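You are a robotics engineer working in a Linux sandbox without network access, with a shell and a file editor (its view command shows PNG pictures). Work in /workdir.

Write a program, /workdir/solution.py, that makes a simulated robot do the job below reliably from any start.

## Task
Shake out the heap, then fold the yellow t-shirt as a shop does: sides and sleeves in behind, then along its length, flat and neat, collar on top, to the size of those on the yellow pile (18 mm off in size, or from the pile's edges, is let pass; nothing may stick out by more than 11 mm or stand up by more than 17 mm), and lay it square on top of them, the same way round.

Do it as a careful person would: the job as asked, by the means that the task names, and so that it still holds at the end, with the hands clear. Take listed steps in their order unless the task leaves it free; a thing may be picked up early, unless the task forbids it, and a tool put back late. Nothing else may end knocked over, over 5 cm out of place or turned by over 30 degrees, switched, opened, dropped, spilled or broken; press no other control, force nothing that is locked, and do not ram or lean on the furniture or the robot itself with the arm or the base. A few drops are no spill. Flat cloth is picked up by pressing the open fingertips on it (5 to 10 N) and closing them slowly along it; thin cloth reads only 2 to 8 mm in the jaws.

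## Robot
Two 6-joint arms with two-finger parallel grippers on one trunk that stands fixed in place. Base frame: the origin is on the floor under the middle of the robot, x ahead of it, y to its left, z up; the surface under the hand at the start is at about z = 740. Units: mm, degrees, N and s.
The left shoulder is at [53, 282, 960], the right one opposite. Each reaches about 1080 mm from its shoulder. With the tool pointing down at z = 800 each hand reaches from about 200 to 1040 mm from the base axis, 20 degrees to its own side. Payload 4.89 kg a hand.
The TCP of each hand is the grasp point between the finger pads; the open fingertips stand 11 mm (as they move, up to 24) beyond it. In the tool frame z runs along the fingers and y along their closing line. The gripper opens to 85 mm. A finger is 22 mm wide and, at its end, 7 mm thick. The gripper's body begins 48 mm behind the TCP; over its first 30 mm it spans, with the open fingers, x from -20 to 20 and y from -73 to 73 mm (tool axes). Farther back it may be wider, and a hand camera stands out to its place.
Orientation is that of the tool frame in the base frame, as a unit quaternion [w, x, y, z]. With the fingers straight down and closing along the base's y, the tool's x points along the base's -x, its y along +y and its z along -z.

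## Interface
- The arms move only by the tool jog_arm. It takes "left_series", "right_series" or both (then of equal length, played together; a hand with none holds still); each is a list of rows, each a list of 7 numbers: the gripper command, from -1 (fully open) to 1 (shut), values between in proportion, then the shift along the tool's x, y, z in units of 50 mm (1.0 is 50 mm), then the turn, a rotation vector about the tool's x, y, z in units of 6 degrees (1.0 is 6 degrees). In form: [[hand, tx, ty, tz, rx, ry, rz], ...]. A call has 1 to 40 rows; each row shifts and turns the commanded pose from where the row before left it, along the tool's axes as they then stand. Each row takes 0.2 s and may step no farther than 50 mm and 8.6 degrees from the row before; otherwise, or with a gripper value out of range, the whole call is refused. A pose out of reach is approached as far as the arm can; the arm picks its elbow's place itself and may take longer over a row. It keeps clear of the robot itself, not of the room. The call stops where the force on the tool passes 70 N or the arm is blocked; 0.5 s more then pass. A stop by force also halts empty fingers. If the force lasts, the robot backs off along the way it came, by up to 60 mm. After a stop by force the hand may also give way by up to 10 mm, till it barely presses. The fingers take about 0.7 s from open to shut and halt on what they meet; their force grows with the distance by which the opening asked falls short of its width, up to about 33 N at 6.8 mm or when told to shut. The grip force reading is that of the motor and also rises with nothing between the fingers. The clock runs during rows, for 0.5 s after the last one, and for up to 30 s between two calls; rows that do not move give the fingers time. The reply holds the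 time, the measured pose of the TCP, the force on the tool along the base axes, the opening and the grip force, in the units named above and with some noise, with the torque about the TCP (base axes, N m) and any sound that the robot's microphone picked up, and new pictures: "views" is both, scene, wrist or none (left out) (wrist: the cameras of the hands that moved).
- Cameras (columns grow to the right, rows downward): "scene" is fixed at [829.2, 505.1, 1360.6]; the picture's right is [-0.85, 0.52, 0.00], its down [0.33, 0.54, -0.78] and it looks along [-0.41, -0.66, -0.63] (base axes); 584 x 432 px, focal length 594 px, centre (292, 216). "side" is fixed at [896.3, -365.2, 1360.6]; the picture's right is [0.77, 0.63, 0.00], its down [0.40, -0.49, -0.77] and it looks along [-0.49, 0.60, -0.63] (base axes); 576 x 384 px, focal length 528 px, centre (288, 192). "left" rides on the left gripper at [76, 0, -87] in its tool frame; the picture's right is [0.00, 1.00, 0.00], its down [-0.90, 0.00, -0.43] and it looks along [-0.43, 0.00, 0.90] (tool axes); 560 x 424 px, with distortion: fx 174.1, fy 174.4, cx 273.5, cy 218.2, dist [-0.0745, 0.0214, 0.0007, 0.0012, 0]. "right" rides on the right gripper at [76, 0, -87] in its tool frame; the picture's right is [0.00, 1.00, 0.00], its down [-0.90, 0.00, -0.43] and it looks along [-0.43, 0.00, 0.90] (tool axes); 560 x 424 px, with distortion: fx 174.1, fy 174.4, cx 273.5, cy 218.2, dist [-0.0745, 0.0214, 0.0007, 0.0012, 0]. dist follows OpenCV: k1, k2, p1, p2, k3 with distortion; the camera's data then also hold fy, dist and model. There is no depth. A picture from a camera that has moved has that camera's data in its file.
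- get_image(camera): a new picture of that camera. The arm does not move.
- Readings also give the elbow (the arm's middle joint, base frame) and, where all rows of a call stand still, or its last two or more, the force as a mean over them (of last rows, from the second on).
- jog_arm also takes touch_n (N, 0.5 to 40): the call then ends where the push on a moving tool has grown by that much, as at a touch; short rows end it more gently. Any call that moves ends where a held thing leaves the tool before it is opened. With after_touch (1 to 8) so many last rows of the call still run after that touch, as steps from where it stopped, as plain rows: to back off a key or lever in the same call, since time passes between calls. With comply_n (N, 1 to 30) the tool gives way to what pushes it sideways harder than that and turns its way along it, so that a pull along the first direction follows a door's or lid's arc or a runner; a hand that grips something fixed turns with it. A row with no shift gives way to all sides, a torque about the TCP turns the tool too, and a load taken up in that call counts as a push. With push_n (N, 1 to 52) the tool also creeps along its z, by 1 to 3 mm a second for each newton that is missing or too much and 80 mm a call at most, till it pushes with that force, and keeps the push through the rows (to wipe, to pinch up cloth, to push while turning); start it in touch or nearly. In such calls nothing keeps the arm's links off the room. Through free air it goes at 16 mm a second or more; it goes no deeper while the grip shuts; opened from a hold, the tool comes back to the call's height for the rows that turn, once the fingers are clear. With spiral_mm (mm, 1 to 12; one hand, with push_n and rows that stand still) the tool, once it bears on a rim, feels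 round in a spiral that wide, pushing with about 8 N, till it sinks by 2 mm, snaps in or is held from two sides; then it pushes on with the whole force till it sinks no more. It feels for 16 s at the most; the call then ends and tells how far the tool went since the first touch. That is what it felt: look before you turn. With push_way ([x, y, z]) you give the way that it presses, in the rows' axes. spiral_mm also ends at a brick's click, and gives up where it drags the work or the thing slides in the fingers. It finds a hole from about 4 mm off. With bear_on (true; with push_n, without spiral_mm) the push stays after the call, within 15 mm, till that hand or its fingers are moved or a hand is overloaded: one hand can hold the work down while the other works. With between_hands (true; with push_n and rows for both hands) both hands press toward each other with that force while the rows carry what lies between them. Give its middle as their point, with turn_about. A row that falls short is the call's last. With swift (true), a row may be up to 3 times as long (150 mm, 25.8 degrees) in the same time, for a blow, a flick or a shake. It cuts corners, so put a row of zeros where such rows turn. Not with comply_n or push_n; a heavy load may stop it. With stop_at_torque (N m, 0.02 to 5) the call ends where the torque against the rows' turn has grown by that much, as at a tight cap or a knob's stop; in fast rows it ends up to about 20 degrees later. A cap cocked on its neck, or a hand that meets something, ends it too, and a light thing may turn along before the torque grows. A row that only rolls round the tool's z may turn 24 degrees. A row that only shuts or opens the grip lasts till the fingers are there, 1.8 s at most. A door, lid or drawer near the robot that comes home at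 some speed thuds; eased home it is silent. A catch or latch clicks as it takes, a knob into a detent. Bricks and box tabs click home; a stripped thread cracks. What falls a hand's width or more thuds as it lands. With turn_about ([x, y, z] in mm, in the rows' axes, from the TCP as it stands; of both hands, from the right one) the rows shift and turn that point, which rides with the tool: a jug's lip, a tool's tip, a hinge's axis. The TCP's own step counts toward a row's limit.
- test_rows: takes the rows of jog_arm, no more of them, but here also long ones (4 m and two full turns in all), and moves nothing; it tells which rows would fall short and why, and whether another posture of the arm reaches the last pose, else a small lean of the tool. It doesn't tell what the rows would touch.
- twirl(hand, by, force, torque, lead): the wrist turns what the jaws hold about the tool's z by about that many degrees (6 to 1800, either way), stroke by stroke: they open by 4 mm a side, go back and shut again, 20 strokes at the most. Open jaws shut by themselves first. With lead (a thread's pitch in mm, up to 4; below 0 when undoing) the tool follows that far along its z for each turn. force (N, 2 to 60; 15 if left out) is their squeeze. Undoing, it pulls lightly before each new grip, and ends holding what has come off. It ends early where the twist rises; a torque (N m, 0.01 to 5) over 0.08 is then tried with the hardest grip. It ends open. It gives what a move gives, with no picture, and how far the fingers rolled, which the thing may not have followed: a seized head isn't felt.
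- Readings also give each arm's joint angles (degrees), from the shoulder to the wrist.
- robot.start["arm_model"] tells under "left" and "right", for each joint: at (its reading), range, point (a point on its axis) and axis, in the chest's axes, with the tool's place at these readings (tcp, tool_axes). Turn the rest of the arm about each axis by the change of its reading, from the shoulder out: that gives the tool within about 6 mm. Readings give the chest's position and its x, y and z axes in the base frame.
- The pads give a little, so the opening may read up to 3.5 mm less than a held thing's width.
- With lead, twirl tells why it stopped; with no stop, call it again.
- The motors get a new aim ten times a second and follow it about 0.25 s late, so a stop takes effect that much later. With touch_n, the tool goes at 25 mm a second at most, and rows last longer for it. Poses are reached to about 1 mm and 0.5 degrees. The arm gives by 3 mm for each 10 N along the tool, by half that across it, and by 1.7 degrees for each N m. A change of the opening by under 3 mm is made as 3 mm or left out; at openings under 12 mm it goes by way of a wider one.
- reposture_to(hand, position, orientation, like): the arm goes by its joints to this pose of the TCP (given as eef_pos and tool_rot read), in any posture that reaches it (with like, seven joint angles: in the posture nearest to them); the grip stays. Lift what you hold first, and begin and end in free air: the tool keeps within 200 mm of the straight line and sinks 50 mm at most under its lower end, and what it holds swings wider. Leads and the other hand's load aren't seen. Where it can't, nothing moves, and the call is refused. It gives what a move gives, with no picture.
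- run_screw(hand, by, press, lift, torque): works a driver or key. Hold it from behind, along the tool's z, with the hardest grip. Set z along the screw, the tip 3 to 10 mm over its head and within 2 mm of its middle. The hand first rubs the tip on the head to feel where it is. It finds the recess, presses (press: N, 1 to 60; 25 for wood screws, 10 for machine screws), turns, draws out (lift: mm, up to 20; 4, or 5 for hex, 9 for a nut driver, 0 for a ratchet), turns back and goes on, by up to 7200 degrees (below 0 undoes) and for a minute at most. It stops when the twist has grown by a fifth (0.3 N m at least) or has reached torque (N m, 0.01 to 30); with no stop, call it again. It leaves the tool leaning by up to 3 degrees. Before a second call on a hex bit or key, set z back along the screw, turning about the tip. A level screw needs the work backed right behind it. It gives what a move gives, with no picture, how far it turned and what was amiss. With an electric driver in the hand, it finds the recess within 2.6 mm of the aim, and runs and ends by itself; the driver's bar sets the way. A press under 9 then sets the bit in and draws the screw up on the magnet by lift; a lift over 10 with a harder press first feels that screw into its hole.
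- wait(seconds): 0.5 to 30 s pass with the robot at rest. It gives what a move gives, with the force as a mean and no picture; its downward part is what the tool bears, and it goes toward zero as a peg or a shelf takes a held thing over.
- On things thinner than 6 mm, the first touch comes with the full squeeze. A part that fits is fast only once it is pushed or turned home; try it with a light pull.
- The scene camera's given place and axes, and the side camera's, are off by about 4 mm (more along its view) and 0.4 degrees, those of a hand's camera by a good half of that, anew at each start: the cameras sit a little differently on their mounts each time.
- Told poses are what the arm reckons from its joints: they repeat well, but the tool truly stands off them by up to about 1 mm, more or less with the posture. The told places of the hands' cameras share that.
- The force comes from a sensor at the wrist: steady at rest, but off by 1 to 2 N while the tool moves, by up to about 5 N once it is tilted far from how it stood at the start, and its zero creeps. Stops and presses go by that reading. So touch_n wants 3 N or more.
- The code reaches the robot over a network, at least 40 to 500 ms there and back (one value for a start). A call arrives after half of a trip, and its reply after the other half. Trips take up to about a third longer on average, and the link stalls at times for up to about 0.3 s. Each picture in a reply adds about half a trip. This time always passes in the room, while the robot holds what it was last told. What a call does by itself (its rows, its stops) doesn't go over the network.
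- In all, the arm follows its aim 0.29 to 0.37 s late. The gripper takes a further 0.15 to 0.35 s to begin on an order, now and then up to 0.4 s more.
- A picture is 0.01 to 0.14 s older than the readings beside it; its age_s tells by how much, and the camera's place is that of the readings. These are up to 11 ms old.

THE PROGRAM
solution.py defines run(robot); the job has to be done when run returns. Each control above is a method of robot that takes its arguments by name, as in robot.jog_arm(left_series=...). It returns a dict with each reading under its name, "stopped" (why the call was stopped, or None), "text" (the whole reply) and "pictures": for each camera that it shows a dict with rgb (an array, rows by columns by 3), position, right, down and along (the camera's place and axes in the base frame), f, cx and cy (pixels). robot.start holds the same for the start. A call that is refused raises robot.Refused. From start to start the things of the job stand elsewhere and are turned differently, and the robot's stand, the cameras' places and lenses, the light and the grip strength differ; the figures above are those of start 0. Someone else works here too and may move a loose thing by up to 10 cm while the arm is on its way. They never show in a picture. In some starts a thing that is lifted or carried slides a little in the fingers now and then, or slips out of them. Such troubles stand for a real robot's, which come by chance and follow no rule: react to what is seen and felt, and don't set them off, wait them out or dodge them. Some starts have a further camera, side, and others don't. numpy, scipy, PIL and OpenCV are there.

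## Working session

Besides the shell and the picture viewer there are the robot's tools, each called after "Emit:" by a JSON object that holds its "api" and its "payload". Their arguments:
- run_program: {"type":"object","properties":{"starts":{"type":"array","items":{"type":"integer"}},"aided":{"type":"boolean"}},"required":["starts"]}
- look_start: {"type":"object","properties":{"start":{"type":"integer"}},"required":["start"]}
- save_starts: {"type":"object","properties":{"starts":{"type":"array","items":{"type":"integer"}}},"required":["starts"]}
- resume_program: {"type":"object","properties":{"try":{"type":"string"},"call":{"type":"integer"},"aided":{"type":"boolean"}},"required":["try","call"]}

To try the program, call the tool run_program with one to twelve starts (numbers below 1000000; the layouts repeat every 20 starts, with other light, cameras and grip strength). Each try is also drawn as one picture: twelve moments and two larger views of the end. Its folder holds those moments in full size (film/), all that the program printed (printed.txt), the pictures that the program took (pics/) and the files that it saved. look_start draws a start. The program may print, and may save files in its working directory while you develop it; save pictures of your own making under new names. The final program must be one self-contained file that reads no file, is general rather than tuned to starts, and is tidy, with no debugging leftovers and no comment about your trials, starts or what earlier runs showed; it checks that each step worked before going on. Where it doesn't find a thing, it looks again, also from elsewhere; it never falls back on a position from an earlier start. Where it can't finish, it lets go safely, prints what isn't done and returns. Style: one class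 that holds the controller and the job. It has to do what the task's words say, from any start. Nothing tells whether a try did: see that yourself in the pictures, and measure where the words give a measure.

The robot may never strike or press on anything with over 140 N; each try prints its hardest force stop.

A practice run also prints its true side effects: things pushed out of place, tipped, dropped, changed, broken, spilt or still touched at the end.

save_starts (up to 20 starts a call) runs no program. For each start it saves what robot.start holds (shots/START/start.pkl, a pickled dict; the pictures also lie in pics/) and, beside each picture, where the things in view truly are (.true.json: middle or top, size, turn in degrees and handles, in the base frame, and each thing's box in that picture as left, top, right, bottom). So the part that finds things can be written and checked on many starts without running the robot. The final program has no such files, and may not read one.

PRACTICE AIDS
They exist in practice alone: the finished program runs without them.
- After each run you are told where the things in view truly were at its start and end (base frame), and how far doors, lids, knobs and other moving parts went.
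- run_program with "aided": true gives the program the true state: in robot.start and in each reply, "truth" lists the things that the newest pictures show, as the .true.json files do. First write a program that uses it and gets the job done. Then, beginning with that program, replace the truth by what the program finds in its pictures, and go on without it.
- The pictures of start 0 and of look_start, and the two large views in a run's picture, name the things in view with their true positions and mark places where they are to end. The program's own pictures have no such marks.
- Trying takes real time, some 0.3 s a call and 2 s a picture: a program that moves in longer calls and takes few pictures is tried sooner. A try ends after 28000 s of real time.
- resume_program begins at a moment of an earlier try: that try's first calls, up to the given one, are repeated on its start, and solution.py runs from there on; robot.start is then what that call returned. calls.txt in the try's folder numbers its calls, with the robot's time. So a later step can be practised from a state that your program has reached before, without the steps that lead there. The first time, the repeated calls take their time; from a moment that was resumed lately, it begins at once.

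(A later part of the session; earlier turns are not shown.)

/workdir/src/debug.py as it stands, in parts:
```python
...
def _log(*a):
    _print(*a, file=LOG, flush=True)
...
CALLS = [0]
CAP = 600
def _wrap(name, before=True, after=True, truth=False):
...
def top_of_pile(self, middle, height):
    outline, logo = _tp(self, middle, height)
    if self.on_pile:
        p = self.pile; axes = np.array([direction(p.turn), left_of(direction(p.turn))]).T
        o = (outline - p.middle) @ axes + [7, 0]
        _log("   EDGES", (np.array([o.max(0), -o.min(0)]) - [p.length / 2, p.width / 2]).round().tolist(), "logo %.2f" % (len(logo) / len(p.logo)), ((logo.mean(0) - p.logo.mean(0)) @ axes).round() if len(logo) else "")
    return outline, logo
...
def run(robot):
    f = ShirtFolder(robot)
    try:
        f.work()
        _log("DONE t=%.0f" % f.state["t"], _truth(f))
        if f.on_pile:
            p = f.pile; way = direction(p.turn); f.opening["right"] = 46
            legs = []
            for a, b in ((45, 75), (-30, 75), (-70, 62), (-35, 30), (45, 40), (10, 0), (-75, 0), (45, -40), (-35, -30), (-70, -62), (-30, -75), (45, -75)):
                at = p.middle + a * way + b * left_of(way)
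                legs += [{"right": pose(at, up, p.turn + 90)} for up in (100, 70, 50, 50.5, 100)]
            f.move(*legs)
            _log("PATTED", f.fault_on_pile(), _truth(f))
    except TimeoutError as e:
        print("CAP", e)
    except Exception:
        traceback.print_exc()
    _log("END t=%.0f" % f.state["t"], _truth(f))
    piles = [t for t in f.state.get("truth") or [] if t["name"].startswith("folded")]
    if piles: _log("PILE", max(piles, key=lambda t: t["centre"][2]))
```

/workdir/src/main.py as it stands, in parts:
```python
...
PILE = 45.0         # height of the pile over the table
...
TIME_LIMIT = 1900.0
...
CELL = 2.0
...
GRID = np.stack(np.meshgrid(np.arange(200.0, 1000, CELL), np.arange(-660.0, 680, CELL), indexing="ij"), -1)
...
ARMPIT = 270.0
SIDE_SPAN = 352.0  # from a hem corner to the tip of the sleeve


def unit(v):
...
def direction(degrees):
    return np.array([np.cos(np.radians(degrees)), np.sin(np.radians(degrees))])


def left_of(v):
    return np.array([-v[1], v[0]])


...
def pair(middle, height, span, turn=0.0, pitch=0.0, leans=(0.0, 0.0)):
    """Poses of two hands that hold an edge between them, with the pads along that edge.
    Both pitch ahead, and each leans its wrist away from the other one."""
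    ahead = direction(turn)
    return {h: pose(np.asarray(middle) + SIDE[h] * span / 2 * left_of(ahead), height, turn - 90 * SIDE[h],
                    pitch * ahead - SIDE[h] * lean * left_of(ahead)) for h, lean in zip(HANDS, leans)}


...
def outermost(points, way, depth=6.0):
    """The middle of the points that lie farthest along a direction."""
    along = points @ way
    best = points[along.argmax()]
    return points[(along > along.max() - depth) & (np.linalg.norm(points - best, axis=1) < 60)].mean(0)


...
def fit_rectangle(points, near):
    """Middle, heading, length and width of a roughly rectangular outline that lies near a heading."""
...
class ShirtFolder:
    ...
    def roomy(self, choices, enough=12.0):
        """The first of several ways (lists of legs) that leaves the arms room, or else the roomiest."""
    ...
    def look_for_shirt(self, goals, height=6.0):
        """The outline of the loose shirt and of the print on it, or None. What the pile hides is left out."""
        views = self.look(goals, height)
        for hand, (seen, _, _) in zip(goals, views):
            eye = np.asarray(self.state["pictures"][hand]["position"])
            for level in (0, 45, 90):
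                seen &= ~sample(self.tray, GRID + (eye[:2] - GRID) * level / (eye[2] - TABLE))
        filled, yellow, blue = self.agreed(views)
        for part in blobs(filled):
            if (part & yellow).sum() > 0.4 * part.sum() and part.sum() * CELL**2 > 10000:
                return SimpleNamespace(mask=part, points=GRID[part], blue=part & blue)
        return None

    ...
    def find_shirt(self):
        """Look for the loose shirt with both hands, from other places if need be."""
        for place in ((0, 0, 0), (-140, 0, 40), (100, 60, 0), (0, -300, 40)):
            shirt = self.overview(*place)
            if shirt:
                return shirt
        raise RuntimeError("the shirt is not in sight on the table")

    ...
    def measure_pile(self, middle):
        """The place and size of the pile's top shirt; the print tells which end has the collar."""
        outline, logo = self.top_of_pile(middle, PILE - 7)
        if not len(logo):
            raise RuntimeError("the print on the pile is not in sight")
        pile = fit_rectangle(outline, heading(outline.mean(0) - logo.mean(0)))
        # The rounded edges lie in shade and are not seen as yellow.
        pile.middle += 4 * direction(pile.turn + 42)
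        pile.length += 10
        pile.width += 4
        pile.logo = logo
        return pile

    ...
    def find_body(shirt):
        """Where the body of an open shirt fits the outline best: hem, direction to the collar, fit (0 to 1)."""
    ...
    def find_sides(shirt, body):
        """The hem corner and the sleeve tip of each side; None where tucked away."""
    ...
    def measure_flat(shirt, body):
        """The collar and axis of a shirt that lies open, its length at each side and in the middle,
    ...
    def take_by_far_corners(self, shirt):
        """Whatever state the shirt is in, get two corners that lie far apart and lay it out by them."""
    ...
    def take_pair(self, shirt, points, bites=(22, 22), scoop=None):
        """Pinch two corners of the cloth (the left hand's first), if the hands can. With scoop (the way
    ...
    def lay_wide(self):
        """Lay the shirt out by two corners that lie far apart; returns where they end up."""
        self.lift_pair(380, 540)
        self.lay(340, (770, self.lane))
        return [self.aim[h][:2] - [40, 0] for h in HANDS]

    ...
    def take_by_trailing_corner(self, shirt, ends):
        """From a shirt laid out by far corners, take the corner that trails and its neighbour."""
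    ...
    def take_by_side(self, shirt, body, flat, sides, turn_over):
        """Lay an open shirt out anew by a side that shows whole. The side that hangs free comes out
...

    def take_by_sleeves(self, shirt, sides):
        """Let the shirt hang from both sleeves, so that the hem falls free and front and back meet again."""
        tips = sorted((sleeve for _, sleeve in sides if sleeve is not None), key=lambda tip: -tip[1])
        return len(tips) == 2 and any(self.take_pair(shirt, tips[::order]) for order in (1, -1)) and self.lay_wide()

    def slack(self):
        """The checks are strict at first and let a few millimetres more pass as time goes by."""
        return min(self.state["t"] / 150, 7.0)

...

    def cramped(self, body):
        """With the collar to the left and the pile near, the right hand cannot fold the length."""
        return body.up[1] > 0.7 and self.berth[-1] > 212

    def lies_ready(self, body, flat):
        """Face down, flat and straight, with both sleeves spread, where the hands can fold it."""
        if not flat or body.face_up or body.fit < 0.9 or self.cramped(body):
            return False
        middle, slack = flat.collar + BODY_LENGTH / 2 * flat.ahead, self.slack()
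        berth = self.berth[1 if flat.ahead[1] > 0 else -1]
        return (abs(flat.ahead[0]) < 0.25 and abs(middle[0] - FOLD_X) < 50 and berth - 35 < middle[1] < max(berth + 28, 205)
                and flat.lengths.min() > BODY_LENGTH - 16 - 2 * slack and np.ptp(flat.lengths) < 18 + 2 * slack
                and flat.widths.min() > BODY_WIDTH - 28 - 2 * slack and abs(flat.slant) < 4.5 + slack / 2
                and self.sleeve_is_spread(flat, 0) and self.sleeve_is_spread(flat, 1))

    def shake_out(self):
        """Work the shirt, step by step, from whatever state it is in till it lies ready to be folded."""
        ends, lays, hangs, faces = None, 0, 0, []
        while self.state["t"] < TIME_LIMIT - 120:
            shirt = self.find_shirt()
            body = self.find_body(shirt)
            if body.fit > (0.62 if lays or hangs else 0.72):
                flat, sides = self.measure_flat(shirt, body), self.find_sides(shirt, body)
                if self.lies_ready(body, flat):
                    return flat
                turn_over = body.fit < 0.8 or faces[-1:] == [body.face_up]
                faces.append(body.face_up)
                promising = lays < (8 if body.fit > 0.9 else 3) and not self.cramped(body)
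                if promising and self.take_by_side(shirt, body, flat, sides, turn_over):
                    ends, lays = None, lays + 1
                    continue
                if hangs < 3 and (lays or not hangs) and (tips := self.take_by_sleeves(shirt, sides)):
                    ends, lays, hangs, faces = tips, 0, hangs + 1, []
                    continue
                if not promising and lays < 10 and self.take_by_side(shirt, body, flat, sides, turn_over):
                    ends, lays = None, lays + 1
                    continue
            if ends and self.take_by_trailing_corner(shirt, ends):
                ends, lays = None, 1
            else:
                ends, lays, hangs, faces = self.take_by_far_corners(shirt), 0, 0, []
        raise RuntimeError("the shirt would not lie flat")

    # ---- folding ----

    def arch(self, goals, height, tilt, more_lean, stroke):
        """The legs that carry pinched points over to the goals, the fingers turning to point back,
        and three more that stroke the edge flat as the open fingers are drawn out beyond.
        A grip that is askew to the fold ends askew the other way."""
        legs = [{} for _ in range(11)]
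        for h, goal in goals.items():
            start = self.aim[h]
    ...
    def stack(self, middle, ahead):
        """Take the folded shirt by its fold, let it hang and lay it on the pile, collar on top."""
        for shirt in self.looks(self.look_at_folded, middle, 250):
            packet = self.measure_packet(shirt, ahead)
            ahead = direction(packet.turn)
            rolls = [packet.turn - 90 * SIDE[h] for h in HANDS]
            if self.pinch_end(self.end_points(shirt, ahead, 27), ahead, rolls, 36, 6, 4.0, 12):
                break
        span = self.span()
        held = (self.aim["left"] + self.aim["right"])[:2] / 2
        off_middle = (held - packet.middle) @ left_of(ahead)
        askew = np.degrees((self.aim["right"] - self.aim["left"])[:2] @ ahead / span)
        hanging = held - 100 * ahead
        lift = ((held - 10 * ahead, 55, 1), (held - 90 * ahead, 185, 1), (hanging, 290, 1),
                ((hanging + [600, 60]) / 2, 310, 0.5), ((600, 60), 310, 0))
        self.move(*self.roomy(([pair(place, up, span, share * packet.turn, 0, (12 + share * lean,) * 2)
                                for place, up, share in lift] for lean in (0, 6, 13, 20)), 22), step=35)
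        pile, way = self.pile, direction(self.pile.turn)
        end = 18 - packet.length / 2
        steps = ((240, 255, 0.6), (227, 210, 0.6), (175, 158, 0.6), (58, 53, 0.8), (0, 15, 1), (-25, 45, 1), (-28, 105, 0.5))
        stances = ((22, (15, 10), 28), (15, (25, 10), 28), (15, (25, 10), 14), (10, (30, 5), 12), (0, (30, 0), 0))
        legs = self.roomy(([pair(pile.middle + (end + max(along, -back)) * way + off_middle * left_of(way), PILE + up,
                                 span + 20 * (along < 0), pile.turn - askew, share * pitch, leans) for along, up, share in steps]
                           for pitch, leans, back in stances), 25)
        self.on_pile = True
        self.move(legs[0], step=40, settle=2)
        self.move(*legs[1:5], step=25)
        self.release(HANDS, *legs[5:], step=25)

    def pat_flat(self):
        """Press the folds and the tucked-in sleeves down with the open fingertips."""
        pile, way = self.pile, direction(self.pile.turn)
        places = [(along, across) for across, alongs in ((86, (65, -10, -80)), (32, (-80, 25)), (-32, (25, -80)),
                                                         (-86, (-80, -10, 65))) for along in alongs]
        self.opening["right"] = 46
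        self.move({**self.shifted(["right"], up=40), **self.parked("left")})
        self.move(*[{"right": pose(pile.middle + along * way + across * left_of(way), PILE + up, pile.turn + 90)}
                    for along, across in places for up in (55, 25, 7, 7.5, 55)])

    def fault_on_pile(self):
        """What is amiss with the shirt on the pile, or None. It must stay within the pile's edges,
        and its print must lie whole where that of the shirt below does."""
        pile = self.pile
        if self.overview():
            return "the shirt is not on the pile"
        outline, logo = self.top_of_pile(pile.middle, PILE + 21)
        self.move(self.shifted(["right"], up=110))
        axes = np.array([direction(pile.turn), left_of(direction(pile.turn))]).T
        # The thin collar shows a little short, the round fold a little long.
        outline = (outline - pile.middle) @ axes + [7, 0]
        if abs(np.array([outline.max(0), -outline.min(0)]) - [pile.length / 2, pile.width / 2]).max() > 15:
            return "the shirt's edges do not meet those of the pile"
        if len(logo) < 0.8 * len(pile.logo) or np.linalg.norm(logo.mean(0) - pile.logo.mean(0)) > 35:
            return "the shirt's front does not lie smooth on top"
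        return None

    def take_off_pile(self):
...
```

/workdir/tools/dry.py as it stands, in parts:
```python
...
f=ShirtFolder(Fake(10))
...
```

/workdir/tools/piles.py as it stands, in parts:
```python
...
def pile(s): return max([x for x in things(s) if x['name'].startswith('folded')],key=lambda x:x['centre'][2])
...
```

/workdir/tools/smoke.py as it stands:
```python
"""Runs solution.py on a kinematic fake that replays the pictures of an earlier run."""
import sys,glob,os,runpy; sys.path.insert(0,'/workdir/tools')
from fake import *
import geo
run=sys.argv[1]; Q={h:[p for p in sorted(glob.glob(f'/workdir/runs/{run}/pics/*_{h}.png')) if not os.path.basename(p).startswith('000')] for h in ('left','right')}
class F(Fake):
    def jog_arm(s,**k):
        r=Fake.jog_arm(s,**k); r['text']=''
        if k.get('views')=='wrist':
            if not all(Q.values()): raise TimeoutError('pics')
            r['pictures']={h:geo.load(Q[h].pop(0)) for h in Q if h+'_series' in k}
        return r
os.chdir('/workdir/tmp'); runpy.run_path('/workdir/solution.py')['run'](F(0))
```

```bash
cd /workdir && python - <<'EOF'
p='src/main.py'; s=open(p).read()
def rep(a,b):
    global s
    assert s.count(a)==1,(s.count(a),a); s=s.replace(a,b)
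rep("""SIDE_SPAN = 352.0  # from a hem corner to the tip of the sleeve
""","""SIDE_SPAN = 352.0  # from a hem corner to the tip of the sleeve
OPEN_AREA = 179000.0
""")
rep("""                return SimpleNamespace(mask=part, points=GRID[part], blue=part & blue)
""","""                return SimpleNamespace(mask=part, points=GRID[part], blue=part & blue,
                                       openness=part.sum() * CELL**2 / OPEN_AREA)
""")
rep('''    def take_by_sleeves(self, shirt, sides):
        """Let the shirt hang from both sleeves, so that the hem falls free and front and back meet again."""
        tips = sorted((sleeve for _, sleeve in sides if sleeve is not None), key=lambda tip: -tip[1])
        return len(tips) == 2 and any(self.take_pair(shirt, tips[::order]) for order in (1, -1)) and self.lay_wide()
''','''    def take_by_sleeves(self, shirt, body, sides):
        """Let the shirt hang from both sleeves, so that the hem falls free and front and back meet again.
        Where the body is plain to see, one sleeve may be a mere stub."""
        if sum(sleeve is not None for _, sleeve in sides) < (1 if body.fit > 0.85 else 2):
            return None
        top = shirt.points[(shirt.points - body.hem) @ body.up > ARMPIT + 20]
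        tips = sorted((outermost(top, side * left_of(body.up)) for side in (1, -1)), key=lambda tip: -tip[1])
        return any(self.take_pair(shirt, tips[::order]) for order in (1, -1)) and self.lay_wide()
''')
rep('''    def cramped(self, body):''','''    def is_spread(self, shirt):
        return shirt.openness > 0.966 - 0.0055 * self.slack()

    def cramped(self, body):''')
rep('''    def lies_ready(self, body, flat):''','''    def lies_ready(self, shirt, body, flat):''')
rep('''        if not flat or body.face_up or body.fit < 0.9 or self.cramped(body):''',
    '''        if not flat or body.face_up or body.fit < 0.9 or not self.is_spread(shirt) or self.cramped(body):''')
a=s.index("    def shake_out(self):"); b=s.index("    # ---- folding ----")
s=s[:a]+'''    def shake_out(self):
        """Work the shirt, step by step, from whatever state it is in till it lies ready to be folded.
        It is laid out sideways for as long as that opens it further, and else hung from its sleeves."""
        ends, lays, hangs, seen = None, 0, 0, []
        while self.state["t"] < TIME_LIMIT - 120:
            shirt = self.find_shirt()
            body = self.find_body(shirt)
            if body.fit > (0.62 if lays or hangs else 0.72):
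                flat, sides = self.measure_flat(shirt, body), self.find_sides(shirt, body)
                if self.lies_ready(shirt, body, flat):
                    return flat
                turn_over = body.fit < 0.8 or (bool(seen) and seen[-1].face_up == body.face_up)
                gaining = lays < 3 or self.is_spread(shirt) or all(shirt.openness > s.openness + 0.01 for s in seen)
                promising = gaining and lays < 7 and not self.cramped(body)
                seen.append(SimpleNamespace(face_up=body.face_up, openness=shirt.openness))
                if promising and self.take_by_side(shirt, body, flat, sides, turn_over):
                    ends, lays = None, lays + 1
                    continue
                if hangs < 4 and (lays or not hangs) and (tips := self.take_by_sleeves(shirt, body, sides)):
                    ends, lays, hangs, seen = tips, 0, hangs + 1, []
                    continue
                if not promising and lays < 7 and self.take_by_side(shirt, body, flat, sides, turn_over):
                    ends, lays = None, lays + 1
                    continue
            if ends and self.take_by_trailing_corner(shirt, ends):
                ends, lays = None, 1
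            else:
                ends, lays, hangs, seen = self.take_by_far_corners(shirt), 0, 0, []
        raise RuntimeError("the shirt would not lie flat")

'''+s[b:]
rep('''        pile, way = self.pile, direction(self.pile.turn)
        end = 18 - packet.length / 2
''','''        # The farther the left hand leans across, the more the shirt comes to lie turned to the right.
        turn = self.pile.turn + 0.7 - 0.02 * (self.pile.middle[1] + 290)
        way = direction(turn)
        fold = self.pile.middle + (21 - packet.length / 2) * way + (off_middle + 3) * left_of(way)
''')
rep('''        legs = self.roomy(([pair(pile.middle + (end + max(along, -back)) * way + off_middle * left_of(way), PILE + up,
                                 span + 20 * (along < 0), pile.turn - askew, share * pitch, leans) for along, up, share in steps]
                           for pitch, leans, back in stances), 25)
''','''        legs = self.roomy(([pair(fold + max(along, -back) * way, PILE + up, span + 20 * (along < 0), turn - askew / 2,
                                 share * pitch, leans) for along, up, share in steps] for pitch, leans, back in stances), 25)
''')
rep('''        places = [(along, across) for across, alongs in ((86, (65, -10, -80)), (32, (-80, 25)), (-32, (25, -80)),
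                                                         (-86, (-80, -10, 65))) for along in alongs]
''','''        rows = ((86, (65, -10, -80)), (32, (-80, 25)), (-32, (25, -80)), (-86, (-80, -10, 65)),
                (-72, (45, -30, -68)), (-38, (-35, 45)), (0, (10, -75)), (38, (-35, 45)), (72, (45, -30, -68)))
''')
rep('''                    for along, across in places for up in (55, 25, 7, 7.5, 55)])''',
    '''                    for across, alongs in rows for along in alongs for up in (55, 25, 6, 6.5, 55)])''')
rep('''        axes = np.array([direction(pile.turn), left_of(direction(pile.turn))]).T
        # The thin collar shows a little short, the round fold a little long.
        outline = (outline - pile.middle) @ axes + [7, 0]
        if abs(np.array([outline.max(0), -outline.min(0)]) - [pile.length / 2, pile.width / 2]).max() > 15:
            return "the shirt's edges do not meet those of the pile"
''','''        axes = np.array([direction(pile.turn), left_of(direction(pile.turn))]).T
        # The thin collar shows a little short, the round fold a little long.
        outline = (outline - pile.middle) @ axes + [7, 0]
        beyond = np.array([outline.max(0), -outline.min(0)]) - [pile.length / 2, pile.width / 2]
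        if abs(beyond - 2).max() > 11 + self.slack() / 2:
            return "the shirt's edges do not meet those of the pile"
        if abs(fit_rectangle(outline, 0.0).turn - 1) > 4 + self.slack() / 3:
            return "the shirt does not lie square on the pile"
''')
open(p,'w').write(s)

p='src/debug.py'; s=open(p).read()
a=s.index("        if f.on_pile:\n            p = f.pile"); b=s.index("    except TimeoutError")
s=s[:a]+s[b:]
s=s.replace('''        _log("   EDGES", (np.array([o.max(0), -o.min(0)]) - [p.length / 2, p.width / 2]).round().tolist(),''','''        _log("   EDGES", (np.array([o.max(0), -o.min(0)]) - [p.length / 2, p.width / 2]).round().tolist(), "rot %.1f" % fit_rectangle(o, 0.0).turn,''')
s=s.replace("CAP = 600","CAP = 680")
open(p,'w').write(s)
EOF
grep -hE "SIDES|PACKET" runs/027_start*/log.txt | cut -c1-130; cat tools/dry.py | head -40
```

```text
   SIDES width-pile 4 [[-1.0, 2.0, -1.0, -4.0, -14.0], [1.0, 1.0, -2.0, 3.0, -4.0]] slack 2.2
   PACKET L 231 W 217 out 3 pile 236 209
   SIDES width-pile 4 [[-2.0, 1.0, 1.0, 1.0, -2.0], [2.0, 2.0, -3.0, -3.0, -6.0]] slack 2.7
   PACKET L 231 W 215 out 2 pile 235 208
   SIDES width-pile -1 [[-1.0, 0.0, 1.0, -4.0, -7.0], [0.0, -0.0, 0.0, -2.0, -5.0]] slack 1.5
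   PACKET L 238 W 208 out 7 pile 235 207
   SIDES width-pile 1 [[-4.0, -1.0, 5.0, 7.0, 7.0], [1.0, 1.0, -2.0, -3.0, -8.0]] slack 1.3
   PACKET L 244 W 219 out 4 pile 241 213
   SIDES width-pile -12 [[-3.0, 0.0, 3.0, 4.0, 8.0], [-1.0, 1.0, -1.0, 2.0, 3.0]] slack 1.3
   PACKET L 247 W 209 out 3 pile 240 213
   SIDES width-pile -8 [[-6.0, 0.0, 6.0, 8.0, 8.0], [-2.0, 2.0, -0.0, 2.0, -1.0]] slack 1.4
   PACKET L 240 W 211 out 4 pile 238 209
   SIDES width-pile -3 [[-3.0, 0.0, 3.0, 0.0, 1.0], [1.0, -0.0, -1.0, -2.0, -6.0]] slack 3.3
   PACKET L 239 W 205 out 2 pile 236 209
   SIDES width-pile -0 [[0.0, 0.0, -0.0, -2.0, -4.0], [-1.0, -0.0, 2.0, 1.0, -2.0]] slack 3.6
   PACKET L 238 W 210 out 2 pile 235 208
   SIDES width-pile -6 [[-3.0, 0.0, 3.0, -1.0, -10.0], [-0.0, -1.0, 1.0, 2.0, 1.0]] slack 1.2
   PACKET L 240 W 218 out 4 pile 238 211
   SIDES width-pile 7 [[-2.0, 1.0, 1.0, -2.0, -6.0], [-2.0, 1.0, 1.0, 2.0, -6.0]] slack 1.8
   PACKET L 240 W 223 out 2 pile 238 210
   SIDES width-pile 3 [[-3.0, -0.0, 4.0, -2.0, -5.0], [1.0, -2.0, 1.0, -2.0, -5.0]] slack 1.6
   PACKET L 237 W 213 out 3 pile 239 211
import sys,time; sys.path.insert(0,'/workdir/tools')
from fake import *
import main as M
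from main import *
HALF=np.array([(177,0),(177,280),(205,270),(260,350),(150,435),(60,482),(0,468)],float)
def poly(P,blue=False):
    m=np.zeros(GRID.shape[:2],np.uint8); cv2.fillPoly(m,[np.rint((np.array(P,float)-CORNER)[:,::-1]/CELL).astype(np.int32)],1); m=m>0
    return SimpleNamespace(mask=m,points=GRID[m],blue=m&blue)
def flat(hem,turn,blue=False,half=HALF):
    P=np.r_[half,half[::-1]*[-1,1]]; up=direction(turn)
    return poly(np.array(hem)+P[:,1:]*up+P[:,:1]*left_of(up),blue)
def closest(poses):
    S={h:arm_shape(h,poses[h])[1] for h in HANDS}; sh=np.linspace(0,1,24)[:,None]; best=(1e9,)
    for i,(a,b,r) in enumerate(S['left']):
        for j,(c,d,s) in enumerate(S['right']):
            D=np.linalg.norm((a+sh*(b-a))[:,None]-(c+sh*(d-c)),axis=2).min()-r-s
            if D<best[0]: best=(round(D),i,j)
    return best
f=ShirtFolder(Fake(10))
_p=ShirtFolder.pinch
def pinch(self,spots,*a,**k):
    print('   pinch',{h:in_reach(h,p).round().tolist() for h,p in spots.items()}); return _p(self,spots,*a,**k)
ShirtFolder.pinch=pinch
om=ShirtFolder.move
def mv(self,*legs,**k):
    path,_=self.plan(legs); r=min(map(room_at,path))
    if r<20: print('  room %.0f'%r,closest(min(path,key=room_at)),[ {h:p.round().tolist() for h,p in l.items()} for l in legs][-1])
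    om(self,*legs,**k)
ShirtFolder.move=mv
ShirtFolder.look=lambda self,goals,height=6: (self.move(goals),[])[1]
cur=[None]
ShirtFolder.look_for_shirt=lambda self,goals,height=6: (self.look(goals),cur[0])[1]
def step(name,fn):
    t=f.robot.t; c=time.process_time(); print('==',name)
    try: r=fn()
    except RuntimeError as e: print('  ERR',e); r=None
    print('   %.0f s, cpu %.1f'%(f.robot.t-t,time.process_time()-c), r if isinstance(r,bool) else ''); f.holding=set(); return r
_fo=ShirtFolder.arch
def arch(self,goals,height,tilt,lean,stroke):
    self.last=(tilt,lean); return _fo(self,goals,height,tilt,lean,stroke)
```

```bash
cd /workdir && python - <<'EOF'
p='src/main.py'; s=open(p).read()
def rep(a,b):
    global s
    assert s.count(a)==1,(s.count(a),a); s=s.replace(a,b)
rep("turn = self.pile.turn + 0.7 - 0.02 * (self.pile.middle[1] + 290)","turn = self.pile.turn - 0.02 * (self.pile.middle[1] + 300)")
rep("fit_rectangle(outline, 0.0).turn - 1)","fit_rectangle(outline, 0.0).turn)")
rep("""        pile.length += 10
""","""        pile.turn += 0.9
        pile.length += 10
""")
open(p,'w').write(s)
EOF
sed -i 's/points=GRID\[m\],blue=m&blue)/points=GRID[m],blue=m\&blue,openness=m.sum()*4\/179000)/' tools/dry.py; sed -n 40,80p tools/dry.py; cat src/main.py src/debug.py > solution.py; python tools/smoke.py 026_start82; tail -12 tmp/log.txt | cut -c1-200
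```

```text
    self.last=(tilt,lean); return _fo(self,goals,height,tilt,lean,stroke)
ShirtFolder.arch=arch
def set_pile(s):
    from piles import pile
    p=pile(s); f.pile=SimpleNamespace(middle=np.array(p['centre'][:2]),turn=p['yaw']+90,length=238,width=210)
    u=direction(f.pile.turn); d=GRID-f.pile.middle; f.keep_off((abs(d@u)<133)&(abs(d@left_of(u))<121)); f.clear=f.berth[1]-238
if __name__=='__main__':
  for s in map(int,sys.argv[1:] or (16,11)):
    set_pile(s); clear,lane=f.clear,f.lane; print('################ layout',s,'clear',clear,'lane',lane)
    heap=poly([(511,206),(571,55),(718,72),(637,240)]); cur[0]=poly([(380,130),(880,100),(600,250)]); f.find_shirt()
    ends=step('far',lambda:f.take_by_far_corners(heap))
    for k in (1,-1):
        cur[0]=poly([(780,lane+260),(780,lane-260),(440,lane+k*90)]); f.find_shirt()
        step('trail corner %d'%k,lambda:f.take_by_trailing_corner(cur[0],[np.array([770,lane+250]),np.array([770,lane-250])]))
    for hem,turn in (((625,clear+480),-90),((625,clear),90),((835,lane),180),((370,lane),0)):
        cur[0]=flat(hem,turn,False); f.find_shirt(); b=f.find_body(cur[0]); fl=f.measure_flat(cur[0],b); print(round(b.fit,2),b.hem.round(),heading(b.up),b.face_up,f.lies_ready(b,fl),fl.sleeves)
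        sd=f.find_sides(cur[0],b); step(f'open {turn}',lambda:f.take_by_side(cur[0],b,fl,sd,False)); f.find_shirt()
        step(f'far {turn}',lambda:f.take_by_side(cur[0],b,fl,[(None,None),sd[1]],False)); f.find_shirt()
        step(f'sleeves {turn}',lambda:bool(f.take_by_sleeves(cur[0],sd)))
    for hem,turn in (((600,clear+475),-82),((655,clear+475),-96),((625,clear+495),-90),((600,f.berth[-1]-238),82),((660,f.berth[-1]-238),98)):
        print('#### fold',hem,turn); up=direction(turn); hem=np.array(hem,float); L=left_of(up)
        cur[0]=flat(hem,turn); f.find_shirt(); fl=f.measure_flat(cur[0],f.find_body(cur[0]))
        for k in (1,-1): step('side',lambda:f.fold_side(fl,k)); print('   ',f.last)
        cur[0]=poly([hem+102*L,hem-102*L,hem+480*up-102*L,hem+480*up+102*L]); mid=step('length',lambda:f.fold_length(fl)); print('   ',f.last)
        cur[0]=poly([hem+244*up+102*L,hem+244*up-102*L,hem+480*up-102*L,hem+480*up+102*L])
        step('stack',lambda:f.stack(hem+358*up,fl.ahead)); step('pat',f.pat_flat)
    cur[0]=None; step('off pile',f.take_off_pile)
Beginning again: the shirt's edges do not meet those of the pile.
CAP pics
[t=275 c79] < fault_on_pile the shirt's edges do not meet those of the pile 
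PRINT Beginning again: the shirt's edges do not meet those of the pile.
[t=275 c79] > take_off_pile [] 
[t=312 c92] < measure_pile {'middle': [605.0, -221.0], 'turn': -15.19, 'length': 267.43, 'width': 222.59} 
[t=314 c93] < find_shirt {'openness': 0.35} 
[t=314 c93] < find_body {'fit': 0.44, 'hem': [902.0, 44.0], 'up': [-1.0, 0.0], 'face_up': True} 
[t=314 c93] > take_by_far_corners [] 
[t=321 c95] < pinch True w 6 85.0 aim [501.0, 178.0, 8.0] [520.0, -300.0, 300.0] 
[t=337 c100] < find_shirt {'openness': 0.34} 
[t=342 c102] < pinch True w 85.0 6 aim [560.0, 440.0, 300.0] [502.0, 181.0, 8.0] 
PRINT CAP pics
END t=354 None
```

```bash
cd /workdir && sed -i 's/f.lies_ready(b,fl)/f.lies_ready(cur[0],b,fl)/; s/f.take_by_sleeves(cur\[0\],sd)/f.take_by_sleeves(cur[0],b,sd)/' tools/dry.py && (python tools/dry.py 11 2 > tmp/d1.txt & python tools/dry.py 4 16 > tmp/d2.txt; wait); grep -hE "####### |ERR|room|== (stack|pat)" tmp/d1.txt tmp/d2.txt | cut -c1-200 | uniq | head -90
```

```text
################ layout 11 clear -100.5 lane 185.0
  room 14 (34, 4, 5) {'left': [859.0, 34.0, 8.0, -180.0, 0.0, 0.0], 'right': [389.0, 34.0, 8.0, 0.0, 0.0, 0.0]}
  room 15 (35, 4, 5) {'left': [500.0, 420.0, 380.0, -90.0, 0.0, 0.0], 'right': [500.0, -50.0, 380.0, 90.0, 0.0, 0.0]}
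== stack
== pat
== stack
== pat
== stack
== pat
  room 20 (40, 0, 5) {'left': [737.0, 327.0, 28.0, -8.0, -25.0, 4.0], 'right': [586.0, 351.0, 28.0, -8.0, 25.0, -4.0]}
== stack
  room -0 (19, 0, 5) {'left': [600.0, 135.0, 310.0, -90.0, 0.0, -12.0], 'right': [600.0, -15.0, 310.0, 90.0, 0.0, 12.0]}
== pat
== stack
== pat
################ layout 2 clear -27.75 lane 229.0
  room 14 (34, 3, 1) {'left': [859.0, 318.0, 8.0, -180.0, 0.0, 0.0], 'right': [389.0, 318.0, 8.0, 0.0, -20.0, 0.0]}
  room 19 (39, 3, 2) {'left': [500.0, 464.0, 380.0, -90.0, 0.0, 0.0], 'right': [500.0, -6.0, 380.0, 90.0, 0.0, 0.0]}
== stack
== pat
== stack
== pat
== stack
== pat
  room -2 (19, 0, 5) {'left': [737.0, 421.0, 28.0, -8.0, -11.0, -4.0], 'right': [586.0, 446.0, 28.0, -8.0, 9.0, -6.0]}
== stack
  room 3 (24, 0, 5) {'left': [600.0, 134.0, 310.0, -90.0, 0.0, -12.0], 'right': [600.0, -14.0, 310.0, 90.0, 0.0, 12.0]}
== pat
  room 4 (47, 3, 2) {'left': [665.0, 509.0, 128.0, 8.0, -25.0, -4.0], 'right': [514.0, 485.0, 128.0, 8.0, 25.0, 4.0]}
== stack
  room 8 (46, 3, 2) {'left': [780.0, 488.0, 250.0, 0.0, 0.0, 0.0], 'right': [580.0, 228.0, 250.0, 0.0, 0.0, 0.0]}
== pat
  room 11 (428, 4, 4) {'right': [450.0, 130.0, 590.0, 90.0, 0.0, 0.0]}
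################ layout 4 clear -100.5 lane 185.0
  room 14 (34, 4, 5) {'left': [859.0, 34.0, 8.0, -180.0, 0.0, 0.0], 'right': [389.0, 34.0, 8.0, 0.0, 0.0, 0.0]}
  room 15 (35, 4, 5) {'left': [500.0, 420.0, 380.0, -90.0, 0.0, 0.0], 'right': [500.0, -50.0, 380.0, 90.0, 0.0, 0.0]}
== stack
== pat
== stack
== pat
== stack
== pat
  room 20 (40, 0, 5) {'left': [737.0, 327.0, 28.0, -8.0, -25.0, 4.0], 'right': [586.0, 351.0, 28.0, -8.0, 25.0, -4.0]}
== stack
  room -0 (19, 0, 5) {'left': [600.0, 135.0, 310.0, -90.0, 0.0, -12.0], 'right': [600.0, -15.0, 310.0, 90.0, 0.0, 12.0]}
== pat
== stack
== pat
################ layout 16 clear -100.5 lane 185.0
  room 14 (34, 4, 5) {'left': [859.0, 34.0, 8.0, -180.0, 0.0, 0.0], 'right': [389.0, 34.0, 8.0, 0.0, 0.0, 0.0]}
  room 15 (35, 4, 5) {'left': [500.0, 420.0, 380.0, -90.0, 0.0, 0.0], 'right': [500.0, -50.0, 380.0, 90.0, 0.0, 0.0]}
== stack
== pat
== stack
== pat
== stack
== pat
  room 20 (40, 0, 5) {'left': [737.0, 327.0, 28.0, -8.0, -25.0, 4.0], 'right': [586.0, 351.0, 28.0, -8.0, 25.0, -4.0]}
== stack
  room -0 (19, 0, 5) {'left': [600.0, 135.0, 310.0, -90.0, 0.0, -12.0], 'right': [600.0, -15.0, 310.0, 90.0, 0.0, 12.0]}
== pat
== stack
== pat
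```

```bash
cd /workdir && cp src/main.py dev/main_v9.py && cat src/main.py src/debug.py > solution.py
```

```text
(no output)
```

Emit:
{"api": "run_program", "payload": {"starts": [122,123,124,128,129,130,131,134,135,136,138,139], "aided": true}}

```text
start 122: the program ran to its end; ended at 681 s after 170 calls; force stops 0; side effects: none; picture: runs/028_start122/film.png
truly, at the start (base frame, mm): yellow t-shirt middle [609.0, 140.0, 775.0], its own corners (two of the hem, then the upper outer ends) [[690.0, 135.0, 742.0], [614.0, 117.0, 741.0], [592.0, 238.0, 741.0], [670.0, 67.0, 744.0]], the middle of its top edge [518.0, 193.0, 741.0], 17% lying open; folded yellow t-shirt middle [607.0, -213.0, 775.0], turned -110.0 degrees; folded yellow t-shirt middle [617.0, -211.0, 754.0], turned -112.0 degrees; t-shirt tray middle [613.0, -212.0, 746.0], turned -111.0 degrees
truly, at the end (base frame, mm): yellow t-shirt middle [591.0, -216.0, 797.0], its own corners (two of the hem, then the upper outer ends) [[725.0, -151.0, 795.0], [646.0, -309.0, 793.0], [618.0, -214.0, 797.0], [628.0, -252.0, 809.0]], the middle of its top edge [716.0, -270.0, 786.0], 32% lying open; folded yellow t-shirt middle [606.0, -213.0, 775.0], turned -110.0 degrees; folded yellow t-shirt middle [616.0, -211.0, 754.0], turned -112.0 degrees; t-shirt tray middle [613.0, -212.0, 746.0], turned -111.0 degrees
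Setback: the folded shirt does not match the pile.
CAP dev cap

start 123: the program ran to its end; ended at 351 s after 98 calls; force stops 0; side effects: none; picture: runs/028_start123/film.png
truly, at the start (base frame, mm): yellow t-shirt middle [609.0, 40.0, 775.0], its own corners (two of the hem, then the upper outer ends) [[690.0, 35.0, 742.0], [614.0, 17.0, 741.0], [592.0, 138.0, 741.0], [670.0, -33.0, 744.0]], the middle of its top edge [518.0, 93.0, 741.0], 17% lying open; folded yellow t-shirt middle [591.0, -295.0, 775.0], turned -111.0 degrees; folded yellow t-shirt middle [601.0, -293.0, 754.0], turned -113.0 degrees; t-shirt tray middle [598.0, -295.0, 746.0], turned -112.0 degrees
truly, at the end (base frame, mm): yellow t-shirt middle [582.0, -284.0, 796.0], its own corners (two of the hem, then the upper outer ends) [[685.0, -290.0, 791.0], [645.0, -382.0, 790.0], [635.0, -280.0, 792.0], [607.0, -320.0, 801.0]], the middle of its top edge [711.0, -319.0, 785.0], 30% lying open; folded yellow t-shirt middle [590.0, -295.0, 775.0], turned -111.0 degrees; folded yellow t-shirt middle [600.0, -292.0, 754.0], turned -113.0 degrees; t-shirt tray middle [597.0, -295.0, 746.0], turned -112.0 degrees
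The shirt lies folded on the pile.

start 124: the program ran to its end; ended at 439 s after 121 calls; force stops 0; side effects: none; picture: runs/028_start124/film.png
truly, at the start (base frame, mm): yellow t-shirt middle [577.0, 60.0, 775.0], its own corners (two of the hem, then the upper outer ends) [[496.0, 65.0, 742.0], [572.0, 83.0, 741.0], [594.0, -38.0, 741.0], [516.0, 133.0, 744.0]], the middle of its top edge [668.0, 7.0, 741.0], 17% lying open; folded yellow t-shirt middle [563.0, -413.0, 775.0], turned -83.0 degrees; folded yellow t-shirt middle [576.0, -403.0, 754.0], turned -86.0 degrees; t-shirt tray middle [569.0, -409.0, 746.0], turned -85.0 degrees
truly, at the end (base frame, mm): yellow t-shirt middle [550.0, -405.0, 795.0], its own corners (two of the hem, then the upper outer ends) [[630.0, -332.0, 788.0], [665.0, -473.0, 787.0], [588.0, -371.0, 796.0], [594.0, -431.0, 796.0]], the middle of its top edge [681.0, -372.0, 785.0], 31% lying open; folded yellow t-shirt middle [562.0, -413.0, 775.0], turned -83.0 degrees; folded yellow t-shirt middle [575.0, -403.0, 754.0], turned -86.0 degrees; t-shirt tray middle [569.0, -409.0, 746.0], turned -85.0 degrees
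The shirt lies folded on the pile.

start 128: the program ran to its end; ended at 304 s after 79 calls; force stops 0; side effects: none; picture: runs/028_start128/film.png
truly, at the start (base frame, mm): yellow t-shirt middle [559.0, 40.0, 775.0], its own corners (two of the hem, then the upper outer ends) [[640.0, 35.0, 742.0], [564.0, 17.0, 741.0], [542.0, 138.0, 741.0], [620.0, -33.0, 744.0]], the middle of its top edge [468.0, 93.0, 741.0], 17% lying open; folded yellow t-shirt middle [561.0, -363.0, 775.0], turned -65.0 degrees; folded yellow t-shirt middle [568.0, -355.0, 754.0], turned -68.0 degrees; t-shirt tray middle [565.0, -358.0, 746.0], turned -66.0 degrees
truly, at the end (base frame, mm): yellow t-shirt middle [548.0, -370.0, 796.0], its own corners (two of the hem, then the upper outer ends) [[612.0, -250.0, 789.0], [658.0, -375.0, 789.0], [552.0, -344.0, 797.0], [594.0, -390.0, 803.0]], the middle of its top edge [664.0, -308.0, 786.0], 30% lying open; folded yellow t-shirt middle [559.0, -364.0, 775.0], turned -65.0 degrees; folded yellow t-shirt middle [566.0, -356.0, 754.0], turned -67.0 degrees; t-shirt tray middle [564.0, -359.0, 746.0], turned -66.0 degrees
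The shirt lies folded on the pile.

start 129: the program ran to its end; ended at 683 s after 171 calls; force stops 0; side effects: free tee is still touched; picture: runs/028_start129/film.png
truly, at the start (base frame, mm): yellow t-shirt middle [527.0, 60.0, 775.0], its own corners (two of the hem, then the upper outer ends) [[446.0, 65.0, 742.0], [522.0, 83.0, 741.0], [544.0, -38.0, 741.0], [466.0, 133.0, 744.0]], the middle of its top edge [618.0, 7.0, 741.0], 17% lying open; folded yellow t-shirt middle [512.0, -320.0, 775.0], turned -102.0 degrees; folded yellow t-shirt middle [522.0, -323.0, 754.0], turned -104.0 degrees; t-shirt tray middle [518.0, -319.0, 746.0], turned -103.0 degrees
truly, at the end (base frame, mm): yellow t-shirt middle [657.0, 191.0, 746.0], its own corners (two of the hem, then the upper outer ends) [[435.0, 52.0, 741.0], [443.0, 343.0, 756.0], [795.0, 444.0, 742.0], [789.0, -51.0, 742.0]], the middle of its top edge [680.0, 189.0, 742.0], 72% lying open; folded yellow t-shirt middle [522.0, -323.0, 754.0], turned -104.0 degrees; t-shirt tray middle [518.0, -319.0, 746.0], turned -103.0 degrees; folded yellow t-shirt middle [512.0, -320.0, 775.0], turned -102.0 degrees
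CAP dev cap

start 130: the program ran to its end; ended at 450 s after 115 calls; force stops 0; side effects: none; picture: runs/028_start130/film.png
truly, at the start (base frame, mm): yellow t-shirt middle [609.0, 40.0, 775.0], its own corners (two of the hem, then the upper outer ends) [[690.0, 35.0, 742.0], [614.0, 17.0, 741.0], [592.0, 138.0, 741.0], [670.0, -33.0, 744.0]], the middle of its top edge [518.0, 93.0, 741.0], 17% lying open; folded yellow t-shirt middle [588.0, -332.0, 775.0], turned -70.0 degrees; folded yellow t-shirt middle [597.0, -321.0, 754.0], turned -72.0 degrees; t-shirt tray middle [592.0, -328.0, 746.0], turned -71.0 degrees
truly, at the end (base frame, mm): yellow t-shirt middle [575.0, -333.0, 796.0], its own corners (two of the hem, then the upper outer ends) [[651.0, -235.0, 787.0], [677.0, -381.0, 793.0], [605.0, -303.0, 790.0], [615.0, -347.0, 799.0]], the middle of its top edge [698.0, -282.0, 782.0], 31% lying open; folded yellow t-shirt middle [585.0, -334.0, 775.0], turned -69.0 degrees; folded yellow t-shirt middle [593.0, -322.0, 754.0], turned -72.0 degrees; t-shirt tray middle [592.0, -328.0, 746.0], turned -71.0 degrees
The shirt lies folded on the pile.

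start 131: the program ran to its end; ended at 681 s after 180 calls; force stops 0; side effects: none; picture: runs/028_start131/film.png
truly, at the start (base frame, mm): yellow t-shirt middle [459.0, 40.0, 775.0], its own corners (two of the hem, then the upper outer ends) [[540.0, 35.0, 742.0], [464.0, 17.0, 741.0], [442.0, 138.0, 741.0], [520.0, -33.0, 744.0]], the middle of its top edge [368.0, 93.0, 741.0], 17% lying open; folded yellow t-shirt middle [436.0, -336.0, 775.0], turned -74.0 degrees; folded yellow t-shirt middle [445.0, -323.0, 754.0], turned -77.0 degrees; t-shirt tray middle [440.0, -332.0, 746.0], turned -76.0 degrees
truly, at the end (base frame, mm): yellow t-shirt middle [406.0, -343.0, 796.0], its own corners (two of the hem, then the upper outer ends) [[482.0, -267.0, 790.0], [530.0, -387.0, 790.0], [437.0, -316.0, 799.0], [444.0, -358.0, 797.0]], the middle of its top edge [532.0, -303.0, 787.0], 30% lying open; folded yellow t-shirt middle [428.0, -339.0, 775.0], turned -74.0 degrees; folded yellow t-shirt middle [438.0, -326.0, 754.0], turned -76.0 degrees; t-shirt tray middle [440.0, -333.0, 746.0], turned -75.0 degrees
Beginning again: the shirt does not lie square on the pile.
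Beginning again: the shirt's edges do not meet those of the pile.
CAP dev cap

start 134: the program ran to its end; ended at 340 s after 86 calls; force stops 0; side effects: none; picture: runs/028_start134/film.png
truly, at the start (base frame, mm): yellow t-shirt middle [559.0, 140.0, 775.0], its own corners (two of the hem, then the upper outer ends) [[640.0, 135.0, 742.0], [564.0, 117.0, 741.0], [542.0, 238.0, 741.0], [620.0, 67.0, 744.0]], the middle of its top edge [468.0, 193.0, 741.0], 17% lying open; folded yellow t-shirt middle [555.0, -209.0, 775.0], turned -113.0 degrees; folded yellow t-shirt middle [565.0, -206.0, 754.0], turned -115.0 degrees; t-shirt tray middle [561.0, -209.0, 746.0], turned -114.0 degrees
truly, at the end (base frame, mm): yellow t-shirt middle [541.0, -205.0, 795.0], its own corners (two of the hem, then the upper outer ends) [[654.0, -165.0, 787.0], [609.0, -290.0, 787.0], [605.0, -186.0, 793.0], [550.0, -248.0, 796.0]], the middle of its top edge [668.0, -251.0, 786.0], 30% lying open; folded yellow t-shirt middle [555.0, -209.0, 775.0], turned -113.0 degrees; folded yellow t-shirt middle [565.0, -206.0, 754.0], turned -115.0 degrees; t-shirt tray middle [561.0, -209.0, 746.0], turned -114.0 degrees
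The shirt lies folded on the pile.

start 135: the program ran to its end; ended at 293 s after 81 calls; force stops 0; side effects: none; picture: runs/028_start135/film.png
truly, at the start (base frame, mm): yellow t-shirt middle [459.0, 90.0, 775.0], its own corners (two of the hem, then the upper outer ends) [[540.0, 85.0, 742.0], [464.0, 67.0, 741.0], [442.0, 188.0, 741.0], [520.0, 17.0, 744.0]], the middle of its top edge [368.0, 143.0, 741.0], 17% lying open; folded yellow t-shirt middle [457.0, -290.0, 775.0], turned -88.0 degrees; folded yellow t-shirt middle [466.0, -285.0, 754.0], turned -91.0 degrees; t-shirt tray middle [462.0, -287.0, 746.0], turned -90.0 degrees
truly, at the end (base frame, mm): yellow t-shirt middle [435.0, -293.0, 795.0], its own corners (two of the hem, then the upper outer ends) [[543.0, -215.0, 791.0], [523.0, -378.0, 790.0], [487.0, -269.0, 795.0], [455.0, -328.0, 795.0]], the middle of its top edge [564.0, -282.0, 787.0], 31% lying open; folded yellow t-shirt middle [455.0, -291.0, 775.0], turned -89.0 degrees; folded yellow t-shirt middle [464.0, -286.0, 754.0], turned -91.0 degrees; t-shirt tray middle [462.0, -287.0, 746.0], turned -90.0 degrees
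The shirt lies folded on the pile.

start 136: the program ran to its end; ended at 450 s after 117 calls; force stops 0; side effects: none; picture: runs/028_start136/film.png
truly, at the start (base frame, mm): yellow t-shirt middle [627.0, 60.0, 775.0], its own corners (two of the hem, then the upper outer ends) [[546.0, 65.0, 742.0], [622.0, 83.0, 741.0], [644.0, -38.0, 741.0], [566.0, 133.0, 744.0]], the middle of its top edge [718.0, 7.0, 741.0], 17% lying open; folded yellow t-shirt middle [598.0, -388.0, 775.0], turned -102.0 degrees; folded yellow t-shirt middle [608.0, -391.0, 754.0], turned -105.0 degrees; t-shirt tray middle [604.0, -387.0, 746.0], turned -103.0 degrees
truly, at the end (base frame, mm): yellow t-shirt middle [572.0, -378.0, 797.0], its own corners (two of the hem, then the upper outer ends) [[669.0, -336.0, 789.0], [644.0, -463.0, 787.0], [606.0, -350.0, 796.0], [595.0, -414.0, 801.0]], the middle of its top edge [704.0, -398.0, 787.0], 29% lying open; folded yellow t-shirt middle [596.0, -388.0, 775.0], turned -101.0 degrees; folded yellow t-shirt middle [606.0, -391.0, 754.0], turned -104.0 degrees; t-shirt tray middle [604.0, -387.0, 746.0], turned -103.0 degrees
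The shirt lies folded on the pile.

start 138: the program ran to its end; ended at 467 s after 132 calls; force stops 0; side effects: none; picture: runs/028_start138/film.png
truly, at the start (base frame, mm): yellow t-shirt middle [527.0, 160.0, 775.0], its own corners (two of the hem, then the upper outer ends) [[446.0, 165.0, 742.0], [522.0, 183.0, 741.0], [544.0, 62.0, 741.0], [466.0, 233.0, 744.0]], the middle of its top edge [618.0, 107.0, 741.0], 17% lying open; folded yellow t-shirt middle [517.0, -237.0, 775.0], turned -80.0 degrees; folded yellow t-shirt middle [528.0, -224.0, 754.0], turned -82.0 degrees; t-shirt tray middle [522.0, -233.0, 746.0], turned -81.0 degrees
truly, at the end (base frame, mm): yellow t-shirt middle [505.0, -232.0, 796.0], its own corners (two of the hem, then the upper outer ends) [[579.0, -134.0, 788.0], [600.0, -269.0, 787.0], [542.0, -206.0, 794.0], [541.0, -254.0, 801.0]], the middle of its top edge [637.0, -202.0, 781.0], 30% lying open; folded yellow t-shirt middle [517.0, -237.0, 775.0], turned -80.0 degrees; folded yellow t-shirt middle [528.0, -224.0, 754.0], turned -82.0 degrees; t-shirt tray middle [522.0, -233.0, 746.0], turned -81.0 degrees
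The shirt lies folded on the pile.

start 139: the program ran to its end; ended at 338 s after 90 calls; force stops 0; side effects: none; picture: runs/028_start139/film.png
truly, at the start (base frame, mm): yellow t-shirt middle [609.0, 40.0, 775.0], its own corners (two of the hem, then the upper outer ends) [[690.0, 36.0, 742.0], [614.0, 17.0, 741.0], [592.0, 138.0, 741.0], [670.0, -33.0, 744.0]], the middle of its top edge [518.0, 93.0, 741.0], 17% lying open; folded yellow t-shirt middle [618.0, -325.0, 775.0], turned -102.0 degrees; folded yellow t-shirt middle [628.0, -328.0, 754.0], turned -104.0 degrees; t-shirt tray middle [624.0, -323.0, 746.0], turned -103.0 degrees
truly, at the end (base frame, mm): yellow t-shirt middle [604.0, -318.0, 795.0], its own corners (two of the hem, then the upper outer ends) [[708.0, -290.0, 789.0], [685.0, -391.0, 789.0], [656.0, -313.0, 791.0], [617.0, -353.0, 801.0]], the middle of its top edge [740.0, -339.0, 785.0], 31% lying open; folded yellow t-shirt middle [618.0, -325.0, 775.0], turned -101.0 degrees; folded yellow t-shirt middle [627.0, -328.0, 754.0], turned -104.0 degrees; t-shirt tray middle [624.0, -323.0, 746.0], turned -103.0 degrees
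The shirt lies folded on the pile.
```

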